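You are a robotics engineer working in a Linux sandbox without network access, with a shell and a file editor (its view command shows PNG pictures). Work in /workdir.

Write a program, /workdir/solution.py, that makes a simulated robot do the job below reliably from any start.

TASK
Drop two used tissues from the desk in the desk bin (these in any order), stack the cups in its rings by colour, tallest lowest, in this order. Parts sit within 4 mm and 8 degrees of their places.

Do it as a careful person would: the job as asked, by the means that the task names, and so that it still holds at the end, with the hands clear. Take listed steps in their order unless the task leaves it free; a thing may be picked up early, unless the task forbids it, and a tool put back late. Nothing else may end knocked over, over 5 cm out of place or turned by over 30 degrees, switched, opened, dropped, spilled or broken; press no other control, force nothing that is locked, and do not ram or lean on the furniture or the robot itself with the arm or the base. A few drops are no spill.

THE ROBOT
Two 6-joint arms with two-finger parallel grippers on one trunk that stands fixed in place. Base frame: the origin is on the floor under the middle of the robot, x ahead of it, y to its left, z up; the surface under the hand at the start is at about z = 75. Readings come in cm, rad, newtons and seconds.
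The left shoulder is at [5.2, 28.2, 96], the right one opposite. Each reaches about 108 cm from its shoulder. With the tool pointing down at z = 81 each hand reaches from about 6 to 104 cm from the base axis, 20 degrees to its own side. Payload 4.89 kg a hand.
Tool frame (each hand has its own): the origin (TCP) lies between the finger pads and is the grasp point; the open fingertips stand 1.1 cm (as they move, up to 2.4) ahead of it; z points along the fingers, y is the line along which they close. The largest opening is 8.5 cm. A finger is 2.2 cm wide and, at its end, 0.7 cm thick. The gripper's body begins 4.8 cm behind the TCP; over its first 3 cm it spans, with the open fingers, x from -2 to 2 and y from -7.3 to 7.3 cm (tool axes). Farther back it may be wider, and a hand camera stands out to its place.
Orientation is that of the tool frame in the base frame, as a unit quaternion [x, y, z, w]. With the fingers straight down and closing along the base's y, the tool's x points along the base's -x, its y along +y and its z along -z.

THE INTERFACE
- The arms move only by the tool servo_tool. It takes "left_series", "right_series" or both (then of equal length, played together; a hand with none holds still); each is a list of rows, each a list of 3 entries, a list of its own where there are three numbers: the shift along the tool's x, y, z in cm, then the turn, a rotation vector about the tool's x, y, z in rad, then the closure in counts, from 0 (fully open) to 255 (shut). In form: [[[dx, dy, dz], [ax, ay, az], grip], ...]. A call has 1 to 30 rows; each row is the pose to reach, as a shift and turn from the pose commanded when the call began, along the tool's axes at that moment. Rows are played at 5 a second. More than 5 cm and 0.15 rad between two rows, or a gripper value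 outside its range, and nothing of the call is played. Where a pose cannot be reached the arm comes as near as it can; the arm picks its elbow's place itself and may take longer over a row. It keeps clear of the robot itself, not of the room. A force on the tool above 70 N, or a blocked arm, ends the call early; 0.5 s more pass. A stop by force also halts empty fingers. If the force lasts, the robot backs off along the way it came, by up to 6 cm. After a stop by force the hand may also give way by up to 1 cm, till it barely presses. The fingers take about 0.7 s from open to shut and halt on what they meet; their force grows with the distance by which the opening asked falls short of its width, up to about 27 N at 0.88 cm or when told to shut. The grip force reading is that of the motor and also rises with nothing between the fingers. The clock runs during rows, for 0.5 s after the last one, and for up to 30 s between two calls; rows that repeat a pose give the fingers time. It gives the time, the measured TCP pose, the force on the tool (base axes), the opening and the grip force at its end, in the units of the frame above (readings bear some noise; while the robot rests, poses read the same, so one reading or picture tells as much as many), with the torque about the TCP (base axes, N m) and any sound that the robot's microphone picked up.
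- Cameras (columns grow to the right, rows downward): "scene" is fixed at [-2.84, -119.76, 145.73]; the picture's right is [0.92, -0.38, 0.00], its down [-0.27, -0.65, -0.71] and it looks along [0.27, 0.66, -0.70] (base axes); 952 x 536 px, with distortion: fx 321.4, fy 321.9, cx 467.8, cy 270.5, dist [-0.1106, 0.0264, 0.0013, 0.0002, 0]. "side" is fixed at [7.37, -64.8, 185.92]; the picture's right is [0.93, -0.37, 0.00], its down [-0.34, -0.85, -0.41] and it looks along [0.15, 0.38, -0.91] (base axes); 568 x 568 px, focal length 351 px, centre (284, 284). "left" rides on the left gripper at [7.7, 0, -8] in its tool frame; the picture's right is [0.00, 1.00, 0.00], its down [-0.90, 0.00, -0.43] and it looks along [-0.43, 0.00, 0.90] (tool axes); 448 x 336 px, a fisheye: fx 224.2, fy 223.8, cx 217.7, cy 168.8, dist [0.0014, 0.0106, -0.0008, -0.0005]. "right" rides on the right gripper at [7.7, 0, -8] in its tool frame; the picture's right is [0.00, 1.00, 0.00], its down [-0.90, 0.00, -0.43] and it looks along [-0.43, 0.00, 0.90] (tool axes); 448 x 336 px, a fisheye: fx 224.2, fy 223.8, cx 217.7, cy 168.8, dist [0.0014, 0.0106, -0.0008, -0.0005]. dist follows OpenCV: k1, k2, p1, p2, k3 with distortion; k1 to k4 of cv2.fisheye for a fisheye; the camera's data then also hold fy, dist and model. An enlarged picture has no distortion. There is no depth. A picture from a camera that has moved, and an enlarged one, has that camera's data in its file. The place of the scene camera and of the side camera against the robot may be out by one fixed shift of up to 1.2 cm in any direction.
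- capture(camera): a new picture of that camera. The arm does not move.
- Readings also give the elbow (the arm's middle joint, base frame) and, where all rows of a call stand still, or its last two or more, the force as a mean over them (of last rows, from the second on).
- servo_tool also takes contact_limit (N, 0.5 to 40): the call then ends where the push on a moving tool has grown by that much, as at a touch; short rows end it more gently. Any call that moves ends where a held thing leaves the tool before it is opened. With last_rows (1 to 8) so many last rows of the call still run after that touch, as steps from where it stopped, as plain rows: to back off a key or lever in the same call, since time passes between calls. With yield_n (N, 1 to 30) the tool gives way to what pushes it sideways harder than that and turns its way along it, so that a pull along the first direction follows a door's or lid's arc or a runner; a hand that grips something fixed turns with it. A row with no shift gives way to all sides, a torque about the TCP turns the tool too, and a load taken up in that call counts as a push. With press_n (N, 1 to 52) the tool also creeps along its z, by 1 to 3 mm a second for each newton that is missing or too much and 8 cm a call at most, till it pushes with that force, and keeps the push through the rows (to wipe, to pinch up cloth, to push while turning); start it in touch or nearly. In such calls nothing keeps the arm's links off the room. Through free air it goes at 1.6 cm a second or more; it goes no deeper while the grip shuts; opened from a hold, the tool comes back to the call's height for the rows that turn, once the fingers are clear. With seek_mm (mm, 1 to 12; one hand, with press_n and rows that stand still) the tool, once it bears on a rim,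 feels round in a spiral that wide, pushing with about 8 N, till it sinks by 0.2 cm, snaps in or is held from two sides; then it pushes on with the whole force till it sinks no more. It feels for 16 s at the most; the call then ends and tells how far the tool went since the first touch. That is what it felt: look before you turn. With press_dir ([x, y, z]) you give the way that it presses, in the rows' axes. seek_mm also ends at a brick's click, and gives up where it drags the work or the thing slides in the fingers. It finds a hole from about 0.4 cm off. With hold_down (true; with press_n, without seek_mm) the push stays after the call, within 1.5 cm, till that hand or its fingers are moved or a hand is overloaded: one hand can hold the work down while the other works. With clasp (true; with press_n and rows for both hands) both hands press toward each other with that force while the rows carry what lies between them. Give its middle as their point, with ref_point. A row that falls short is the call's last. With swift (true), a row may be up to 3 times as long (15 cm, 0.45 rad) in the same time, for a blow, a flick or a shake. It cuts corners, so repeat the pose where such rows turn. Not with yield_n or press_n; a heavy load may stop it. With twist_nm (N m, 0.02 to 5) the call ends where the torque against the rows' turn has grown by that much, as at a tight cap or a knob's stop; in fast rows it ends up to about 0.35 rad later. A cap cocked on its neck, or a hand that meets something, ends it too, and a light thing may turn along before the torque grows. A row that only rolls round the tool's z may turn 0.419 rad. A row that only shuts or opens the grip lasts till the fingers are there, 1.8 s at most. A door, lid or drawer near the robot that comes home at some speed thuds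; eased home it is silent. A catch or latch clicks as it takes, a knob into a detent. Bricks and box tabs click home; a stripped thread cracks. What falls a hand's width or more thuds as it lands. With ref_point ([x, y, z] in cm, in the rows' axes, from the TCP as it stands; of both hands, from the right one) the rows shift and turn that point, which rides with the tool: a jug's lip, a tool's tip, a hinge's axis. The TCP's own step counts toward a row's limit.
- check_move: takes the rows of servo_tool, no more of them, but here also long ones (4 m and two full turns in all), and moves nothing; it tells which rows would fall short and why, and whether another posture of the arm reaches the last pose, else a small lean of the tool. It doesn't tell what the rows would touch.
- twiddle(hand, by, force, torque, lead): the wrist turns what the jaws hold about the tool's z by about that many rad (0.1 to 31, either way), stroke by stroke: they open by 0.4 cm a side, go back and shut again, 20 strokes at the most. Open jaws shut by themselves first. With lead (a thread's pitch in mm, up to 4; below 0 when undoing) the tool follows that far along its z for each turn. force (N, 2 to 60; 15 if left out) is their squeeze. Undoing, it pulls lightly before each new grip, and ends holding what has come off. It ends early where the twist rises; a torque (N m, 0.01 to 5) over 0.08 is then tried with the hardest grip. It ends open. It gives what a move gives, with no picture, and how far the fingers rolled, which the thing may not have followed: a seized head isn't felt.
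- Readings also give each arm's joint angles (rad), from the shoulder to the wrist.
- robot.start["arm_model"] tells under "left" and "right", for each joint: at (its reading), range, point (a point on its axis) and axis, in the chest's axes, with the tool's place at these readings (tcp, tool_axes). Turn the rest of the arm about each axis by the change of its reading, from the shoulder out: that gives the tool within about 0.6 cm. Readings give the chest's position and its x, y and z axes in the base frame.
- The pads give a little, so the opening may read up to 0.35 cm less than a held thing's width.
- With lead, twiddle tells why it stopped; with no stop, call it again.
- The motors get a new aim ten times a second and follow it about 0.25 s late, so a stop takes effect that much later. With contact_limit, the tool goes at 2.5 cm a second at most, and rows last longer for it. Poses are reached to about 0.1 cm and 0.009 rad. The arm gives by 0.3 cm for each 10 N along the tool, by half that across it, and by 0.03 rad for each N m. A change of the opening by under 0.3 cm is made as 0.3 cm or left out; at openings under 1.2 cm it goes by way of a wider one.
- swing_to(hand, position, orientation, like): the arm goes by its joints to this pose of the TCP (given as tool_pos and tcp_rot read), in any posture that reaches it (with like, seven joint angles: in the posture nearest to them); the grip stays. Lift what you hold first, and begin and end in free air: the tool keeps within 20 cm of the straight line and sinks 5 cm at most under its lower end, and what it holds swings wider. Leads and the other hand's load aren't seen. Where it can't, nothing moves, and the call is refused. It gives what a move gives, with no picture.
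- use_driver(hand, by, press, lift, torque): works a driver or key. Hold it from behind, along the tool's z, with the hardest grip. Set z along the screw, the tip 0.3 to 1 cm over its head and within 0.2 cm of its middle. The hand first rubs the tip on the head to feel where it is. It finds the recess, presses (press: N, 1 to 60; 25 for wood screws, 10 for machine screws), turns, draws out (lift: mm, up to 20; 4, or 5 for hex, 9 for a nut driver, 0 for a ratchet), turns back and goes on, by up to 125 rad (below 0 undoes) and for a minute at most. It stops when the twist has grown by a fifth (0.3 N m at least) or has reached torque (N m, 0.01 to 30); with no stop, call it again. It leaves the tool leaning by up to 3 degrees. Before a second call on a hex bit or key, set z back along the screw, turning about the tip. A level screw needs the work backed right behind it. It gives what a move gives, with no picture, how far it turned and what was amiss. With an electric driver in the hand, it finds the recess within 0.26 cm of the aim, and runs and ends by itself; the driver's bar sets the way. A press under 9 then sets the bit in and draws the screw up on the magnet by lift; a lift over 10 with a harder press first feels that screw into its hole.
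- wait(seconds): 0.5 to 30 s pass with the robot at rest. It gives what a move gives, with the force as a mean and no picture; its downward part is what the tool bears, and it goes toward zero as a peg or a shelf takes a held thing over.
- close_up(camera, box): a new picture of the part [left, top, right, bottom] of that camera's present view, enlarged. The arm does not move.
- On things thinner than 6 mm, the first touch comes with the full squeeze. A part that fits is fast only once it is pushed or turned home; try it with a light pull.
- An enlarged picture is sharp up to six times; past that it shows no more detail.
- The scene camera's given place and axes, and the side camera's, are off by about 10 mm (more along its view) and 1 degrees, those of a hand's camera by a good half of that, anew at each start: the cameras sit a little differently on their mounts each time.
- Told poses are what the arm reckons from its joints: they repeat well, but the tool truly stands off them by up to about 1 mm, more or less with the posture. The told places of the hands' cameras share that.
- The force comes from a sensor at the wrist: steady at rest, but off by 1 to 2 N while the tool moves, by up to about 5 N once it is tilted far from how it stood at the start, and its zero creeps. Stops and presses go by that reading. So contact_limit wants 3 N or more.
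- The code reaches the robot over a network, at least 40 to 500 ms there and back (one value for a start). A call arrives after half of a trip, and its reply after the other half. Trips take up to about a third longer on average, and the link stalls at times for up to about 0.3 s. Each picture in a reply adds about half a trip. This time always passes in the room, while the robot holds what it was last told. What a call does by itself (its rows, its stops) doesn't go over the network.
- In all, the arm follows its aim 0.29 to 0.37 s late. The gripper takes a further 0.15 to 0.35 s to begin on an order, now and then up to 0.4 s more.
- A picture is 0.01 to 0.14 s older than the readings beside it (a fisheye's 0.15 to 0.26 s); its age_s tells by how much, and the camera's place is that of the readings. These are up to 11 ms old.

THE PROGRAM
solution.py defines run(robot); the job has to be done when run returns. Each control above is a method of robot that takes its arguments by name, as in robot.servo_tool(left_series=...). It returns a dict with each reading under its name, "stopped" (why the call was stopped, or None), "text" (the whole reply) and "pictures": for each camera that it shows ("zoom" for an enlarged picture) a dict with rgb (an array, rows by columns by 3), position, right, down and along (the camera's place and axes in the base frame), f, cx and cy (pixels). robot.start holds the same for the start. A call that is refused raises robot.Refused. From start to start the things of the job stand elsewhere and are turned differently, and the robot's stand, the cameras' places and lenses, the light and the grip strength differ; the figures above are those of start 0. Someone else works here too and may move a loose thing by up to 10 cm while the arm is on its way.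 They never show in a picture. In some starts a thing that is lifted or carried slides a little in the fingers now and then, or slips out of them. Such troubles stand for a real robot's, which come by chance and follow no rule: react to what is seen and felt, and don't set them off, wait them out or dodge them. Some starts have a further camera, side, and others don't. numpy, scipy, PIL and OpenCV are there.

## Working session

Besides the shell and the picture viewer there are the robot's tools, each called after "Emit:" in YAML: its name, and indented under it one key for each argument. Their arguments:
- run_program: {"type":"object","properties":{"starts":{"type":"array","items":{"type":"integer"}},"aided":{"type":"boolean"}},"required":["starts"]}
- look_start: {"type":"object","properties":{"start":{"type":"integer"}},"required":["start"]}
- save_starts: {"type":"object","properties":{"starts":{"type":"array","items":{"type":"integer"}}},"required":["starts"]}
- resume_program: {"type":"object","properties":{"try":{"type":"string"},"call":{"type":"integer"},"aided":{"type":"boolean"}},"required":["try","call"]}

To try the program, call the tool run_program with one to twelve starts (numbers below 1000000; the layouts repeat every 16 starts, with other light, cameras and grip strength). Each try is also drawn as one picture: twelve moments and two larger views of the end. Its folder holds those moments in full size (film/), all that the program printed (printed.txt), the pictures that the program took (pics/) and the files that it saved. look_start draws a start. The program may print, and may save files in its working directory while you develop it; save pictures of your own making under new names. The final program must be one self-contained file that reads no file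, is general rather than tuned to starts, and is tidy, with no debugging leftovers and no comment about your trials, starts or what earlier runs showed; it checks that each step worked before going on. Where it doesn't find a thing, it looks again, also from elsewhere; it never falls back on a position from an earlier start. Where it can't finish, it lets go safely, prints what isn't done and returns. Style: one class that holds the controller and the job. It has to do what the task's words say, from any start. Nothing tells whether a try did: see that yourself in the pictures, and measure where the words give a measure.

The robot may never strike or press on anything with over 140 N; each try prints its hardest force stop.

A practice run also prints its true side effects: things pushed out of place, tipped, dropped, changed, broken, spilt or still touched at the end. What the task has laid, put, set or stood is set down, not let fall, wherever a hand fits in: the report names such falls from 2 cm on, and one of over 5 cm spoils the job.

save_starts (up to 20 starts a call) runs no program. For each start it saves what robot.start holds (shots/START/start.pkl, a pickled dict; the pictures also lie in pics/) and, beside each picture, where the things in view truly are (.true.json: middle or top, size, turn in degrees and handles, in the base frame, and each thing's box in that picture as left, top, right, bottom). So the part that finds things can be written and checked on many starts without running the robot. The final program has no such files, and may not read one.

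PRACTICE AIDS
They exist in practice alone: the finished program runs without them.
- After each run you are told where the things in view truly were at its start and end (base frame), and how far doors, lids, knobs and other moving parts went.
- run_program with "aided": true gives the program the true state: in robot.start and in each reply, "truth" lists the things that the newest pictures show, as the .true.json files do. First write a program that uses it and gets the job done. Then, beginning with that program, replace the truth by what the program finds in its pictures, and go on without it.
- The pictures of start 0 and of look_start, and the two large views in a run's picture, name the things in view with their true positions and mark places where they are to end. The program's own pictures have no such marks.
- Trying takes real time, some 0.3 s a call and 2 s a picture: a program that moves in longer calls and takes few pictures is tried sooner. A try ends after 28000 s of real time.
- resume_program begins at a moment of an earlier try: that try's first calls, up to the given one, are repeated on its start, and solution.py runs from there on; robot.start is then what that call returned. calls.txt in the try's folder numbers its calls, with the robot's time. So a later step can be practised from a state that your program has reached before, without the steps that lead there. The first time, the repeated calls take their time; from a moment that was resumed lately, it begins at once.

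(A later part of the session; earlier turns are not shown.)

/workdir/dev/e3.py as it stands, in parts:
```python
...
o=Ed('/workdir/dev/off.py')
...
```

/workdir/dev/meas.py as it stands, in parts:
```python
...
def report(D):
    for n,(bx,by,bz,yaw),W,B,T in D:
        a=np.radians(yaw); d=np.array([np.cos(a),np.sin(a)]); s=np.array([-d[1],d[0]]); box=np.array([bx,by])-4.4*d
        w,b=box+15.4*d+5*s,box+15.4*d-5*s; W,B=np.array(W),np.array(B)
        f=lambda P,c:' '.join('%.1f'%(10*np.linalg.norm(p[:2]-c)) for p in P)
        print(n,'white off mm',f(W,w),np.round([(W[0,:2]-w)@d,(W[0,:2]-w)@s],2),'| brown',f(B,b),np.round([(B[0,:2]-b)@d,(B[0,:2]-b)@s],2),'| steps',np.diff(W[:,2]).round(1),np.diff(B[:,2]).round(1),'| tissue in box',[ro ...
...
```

```bash
cd /workdir; python3 - <<'E'
import sys; sys.path.insert(0,'dev')
from meas import report
report([(122,(43.4,5.1,79.8,-174),[(32.9,-1.2,81.6),(33,-1.2,85.2)],[(32.1,8.8,79),(32.1,8.8,81.2),(32.1,8.7,83.4)],[(46.7,4.3),(47.9,7.3)]),
(123,(48.5,.3,79.6,-92),[(52.9,-10.8,81.6),(52.9,-10.8,85.1)],[(43.2,-10.4,78.8),(43.2,-10.4,81),(43.2,-10.4,83.1)],[(47.7,2.4),(47.9,6)]),
(124,(37.4,4.2,79.6,101),[(30.3,14,81.6),(30.3,14,85.2)],[(40.4,15.9,78.8),(40.4,15.9,81),(40.4,15.9,83.2)],[(37.4,-1.6),(39.1,1.5)]),
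(125,(48.7,12.9,79.9,13),[(58.3,20.1,81.9),(58.2,20,85.6)],[(60.8,10.5,79.2),(60.7,10.5,81.4),(60.7,10.5,83.6)],[(43.2,10.8),(44,13.6)]),
(1306,(43.4,5.1,79.8,-174),[(33.1,-1.2,81.6),(33.1,-1.3,85.3)],[(32.1,8.9,79),(32.1,8.9,81.4),(32.1,8.9,83.6)],[(46.7,3.5),(47.8,7.3)]),
(2411,(48.5,.3,79.6,-92),[(52.9,-10.9,81.6),(52.9,-10.9,85.2)],[(43,-10.5,78.8),(43,-10.5,81),(43,-10.5,83.3)],[(48.8,3.1),(47.9,6.7)]),
(3724,(37.4,4.2,79.6,101),[(30.2,14.1,81.6),(30.2,14.1,85.3)],[(40.3,15.9,78.8),(40.3,15.9,81),(40.3,15.9,83.4)],[(36.9,-1.9),(37.2,1.4)]),
(4957,(48.7,12.9,79.9,13),[(58.4,20.4,81.9),(58.3,20.4,85.6)],[(60.7,10.5,79.2),(60.6,10.5,81.4),(60.6,10.4,83.6)],[(43.1,10.8),(44.3,13.8)]),
(51230,(38.9,12.7,79.6,77),[(36.6,24.7,81.6),(36.6,24.7,85.2)],[(46.3,22.3,78.8),(46.3,22.3,81.1),(46.3,22.3,83.3)],[(37.8,6.7),(37.9,10.8)]),
(60015,(36.6,12.4,79.6,-99),[(39.8,.8,81.6),(39.8,.8,85.2)],[(29.9,2.1,78.8),(29.9,2.1,81),(29.9,2.1,83.3)],[(36.7,16.1),(37.9,19)]),
(777003,(48.5,.3,79.6,-92),[(53.1,-10.8,81.6),(53.1,-10.8,85.2)],[(43,-10.5,78.8),(43,-10.5,81),(43,-10.5,83.2)],[(49.4,3.1),(47.8,6.5)]),
(912345,(44.5,5.2,79.8,23),[(52.6,14.2,81.8),(52.6,14.1,85.4)],[(56.4,5,79),(56.4,5,81.2),(56.4,4.9,83.4)],[(39.5,1),(40.1,5.7)])])
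import cv2,numpy as np
ims=[]
for n in (122,123,124,125,1306,2411,3724,4957,51230,60015,777003,912345):
    im=cv2.imread(f'/workdir/runs/054_start{n}/film.png'); im=cv2.resize(im[600:1000,690:1230],(400,296)); cv2.putText(im,str(n),(5,285),0,.8,(255,255,255),2); ims.append(im)
cv2.imwrite('/workdir/dev/o.png',np.vstack([np.hstack(ims[i:i+4]) for i in (0,4,8)]))
E
md5sum solution.py runs/054_start122/solution.py runs/053_start110/solution.py; cat runs/05[34]_*/printed.txt | sort | uniq -c; for n in 123 125 60015; do ls runs/054_start$n/pics | grep right.png | tr '\n' ' ' | sed 's/_right.png//g'; echo; done
```

```text
122 white off mm 2.0 1.8 [0.1  0.17] | brown 2.0 2.0 2.8 [-0.15  0.14] | steps [3.6] [2.2 2.2] | tissue in box [np.float64(1.2), np.float64(1.7)]
123 white off mm 2.2 2.2 [-0.06 -0.22] | brown 1.4 1.4 1.4 [-0.12  0.08] | steps [3.5] [2.2 2.1] | tissue in box [np.float64(2.3), np.float64(1.3)]
124 white off mm 1.0 1.0 [-0.03  0.1 ] | brown 2.0 2.0 2.0 [-0.09 -0.18] | steps [3.6] [2.2 2.2] | tissue in box [np.float64(1.3), np.float64(1.4)]
125 white off mm 1.5 2.6 [-0.03 -0.14] | brown 2.6 1.6 1.6 [ 0.25 -0.06] | steps [3.7] [2.2 2.2] | tissue in box [np.float64(1.4), np.float64(1.7)]
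1306 white off mm 2.1 3.0 [-0.1   0.19] | brown 1.6 1.6 1.6 [-0.16  0.04] | steps [3.7] [2.4 2.2] | tissue in box [np.float64(1.9), np.float64(1.7)]
2411 white off mm 2.2 2.2 [ 0.04 -0.21] | brown 1.2 1.2 1.2 [-0.01 -0.12] | steps [3.6] [2.2 2.3] | tissue in box [np.float64(1.6), np.float64(2.0)]
3724 white off mm 2.0 2.0 [0.09 0.18] | brown 1.0 1.0 1.0 [-0.07 -0.08] | steps [3.7] [2.2 2.4] | tissue in box [np.float64(1.7), np.float64(1.7)]
4957 white off mm 1.9 1.5 [0.14 0.13] | brown 1.6 0.6 1.2 [ 0.15 -0.04] | steps [3.7] [2.2 2.2] | tissue in box [np.float64(1.5), np.float64(1.9)]
51230 white off mm 1.8 1.8 [ 0.18 -0.06] | brown 0.5 0.5 0.5 [ 0.02 -0.05] | steps [3.6] [2.3 2.2] | tissue in box [np.float64(1.7), np.float64(2.3)]
60015 white off mm 0.5 0.5 [-0.04 -0.02] | brown 2.2 2.2 2.2 [ 0.22 -0.01] | steps [3.6] [2.2 2.3] | tissue in box [np.float64(0.7), np.float64(2.3)]
777003 white off mm 0.7 0.7 [-0.07 -0.02] | brown 1.2 1.2 1.2 [-0.01 -0.12] | steps [3.6] [2.2 2.2] | tissue in box [np.float64(1.6), np.float64(1.8)]
912345 white off mm 1.2 0.7 [-0.03  0.12] | brown 2.1 2.1 1.8 [-0.12  0.17] | steps [3.6] [2.2 2.2] | tissue in box [np.float64(1.9), np.float64(2.2)]
1170861f3978f23f30d1ea92c9e5005b  solution.py
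1170861f3978f23f30d1ea92c9e5005b  runs/054_start122/solution.py
1170861f3978f23f30d1ea92c9e5005b  runs/053_start110/solution.py
     24 Done.
      1 Setback: a tissue is no longer where it was.
      2 Setback: the coffee cup is no longer where it was.
      2 Setback: the coffee cup slipped out of the fingers.
      3 Setback: the fingers do not come to rest on the short cup.
      1 Setback: the short cup is no longer where it was.
      1 Setback: the tall cup is no longer where it was.
      2 Setback: the tall cup slipped out of the fingers.
000 066 069 072 075 079 082 085 087 089 092 094 097 103 105 107 113 117 122 124 127 129 131 133 139 142 144 149 154 157 163 165 168 173 176 178 183 186 190 195 198 200 202 207 210 212 217 220 224 229 231 237 239 241 250 255 257 260 266 268 270 272 274 
000 070 072 075 078 082 085 087 090 092 094 097 103 105 107 113 117 121 127 130 135 138 140 145 150 154 160 162 168 170 173 179 182 186 192 194 200 202 204 209 213 217 222 228 230 232 238 240 247 253 255 257 262 265 272 274 280 282 284 289 294 298 300 302 304 306 312 314 316 321 324 329 334 339 341 344 350 352 359 362 364 366 368 
000 065 068 071 074 078 081 084 086 088 091 093 099 101 104 109 114 119 121 123 125 128 133 136 138 143 147 151 157 162 165 167 172 174 182 184 190 192 195 200 203 208 213 215 221 223 225 234 237 241 246 251 254 256 261 263 270 272 277 279 282 287 291 294 300 305 307 309 315 317 324 329 332 334 339 341 348 354 356 358 368 370 378 380 382 384 386 
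```

View /workdir/dev/o.png

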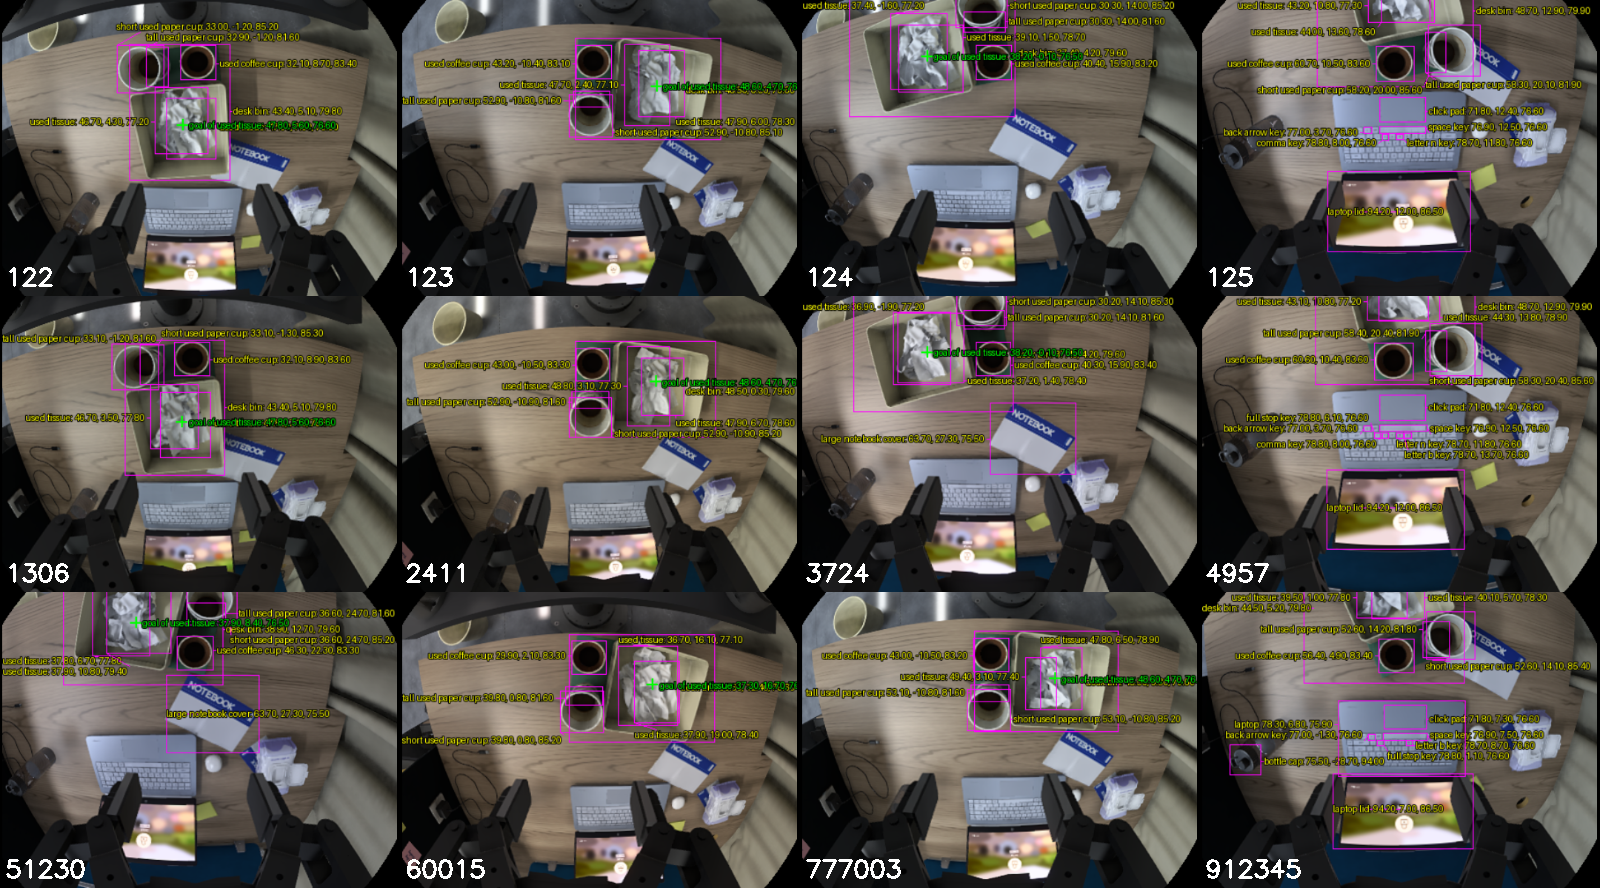

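```bash
cd /workdir && md5sum solution.py dev/sol.py && python3 -m py_compile solution.py && wc -l solution.py && grep -nE "^class |^def |^import |^from " solution.py && echo "--- file/truth use:" && grep -nE "open\(|pickle|truth|imwrite|np\.load|np\.save|json" solution.py; ls
```

```text
1170861f3978f23f30d1ea92c9e5005b  solution.py
1170861f3978f23f30d1ea92c9e5005b  dev/sol.py
1416 solution.py
7:import re
8:from contextlib import suppress
9:from itertools import product
10:from types import SimpleNamespace as Record
12:import cv2
13:import numpy as np
14:from scipy.ndimage import gaussian_filter1d, maximum_filter
15:from scipy.optimize import least_squares, minimize
16:from scipy.sparse.csgraph import dijkstra
17:from scipy.spatial.distance import cdist
18:from scipy.spatial.transform import Rotation
61:class DeskTidier:
1415:def run(robot):
--- file/truth use:
__pycache__
dev
pics
runs
shots
solution.py
start0
v
```

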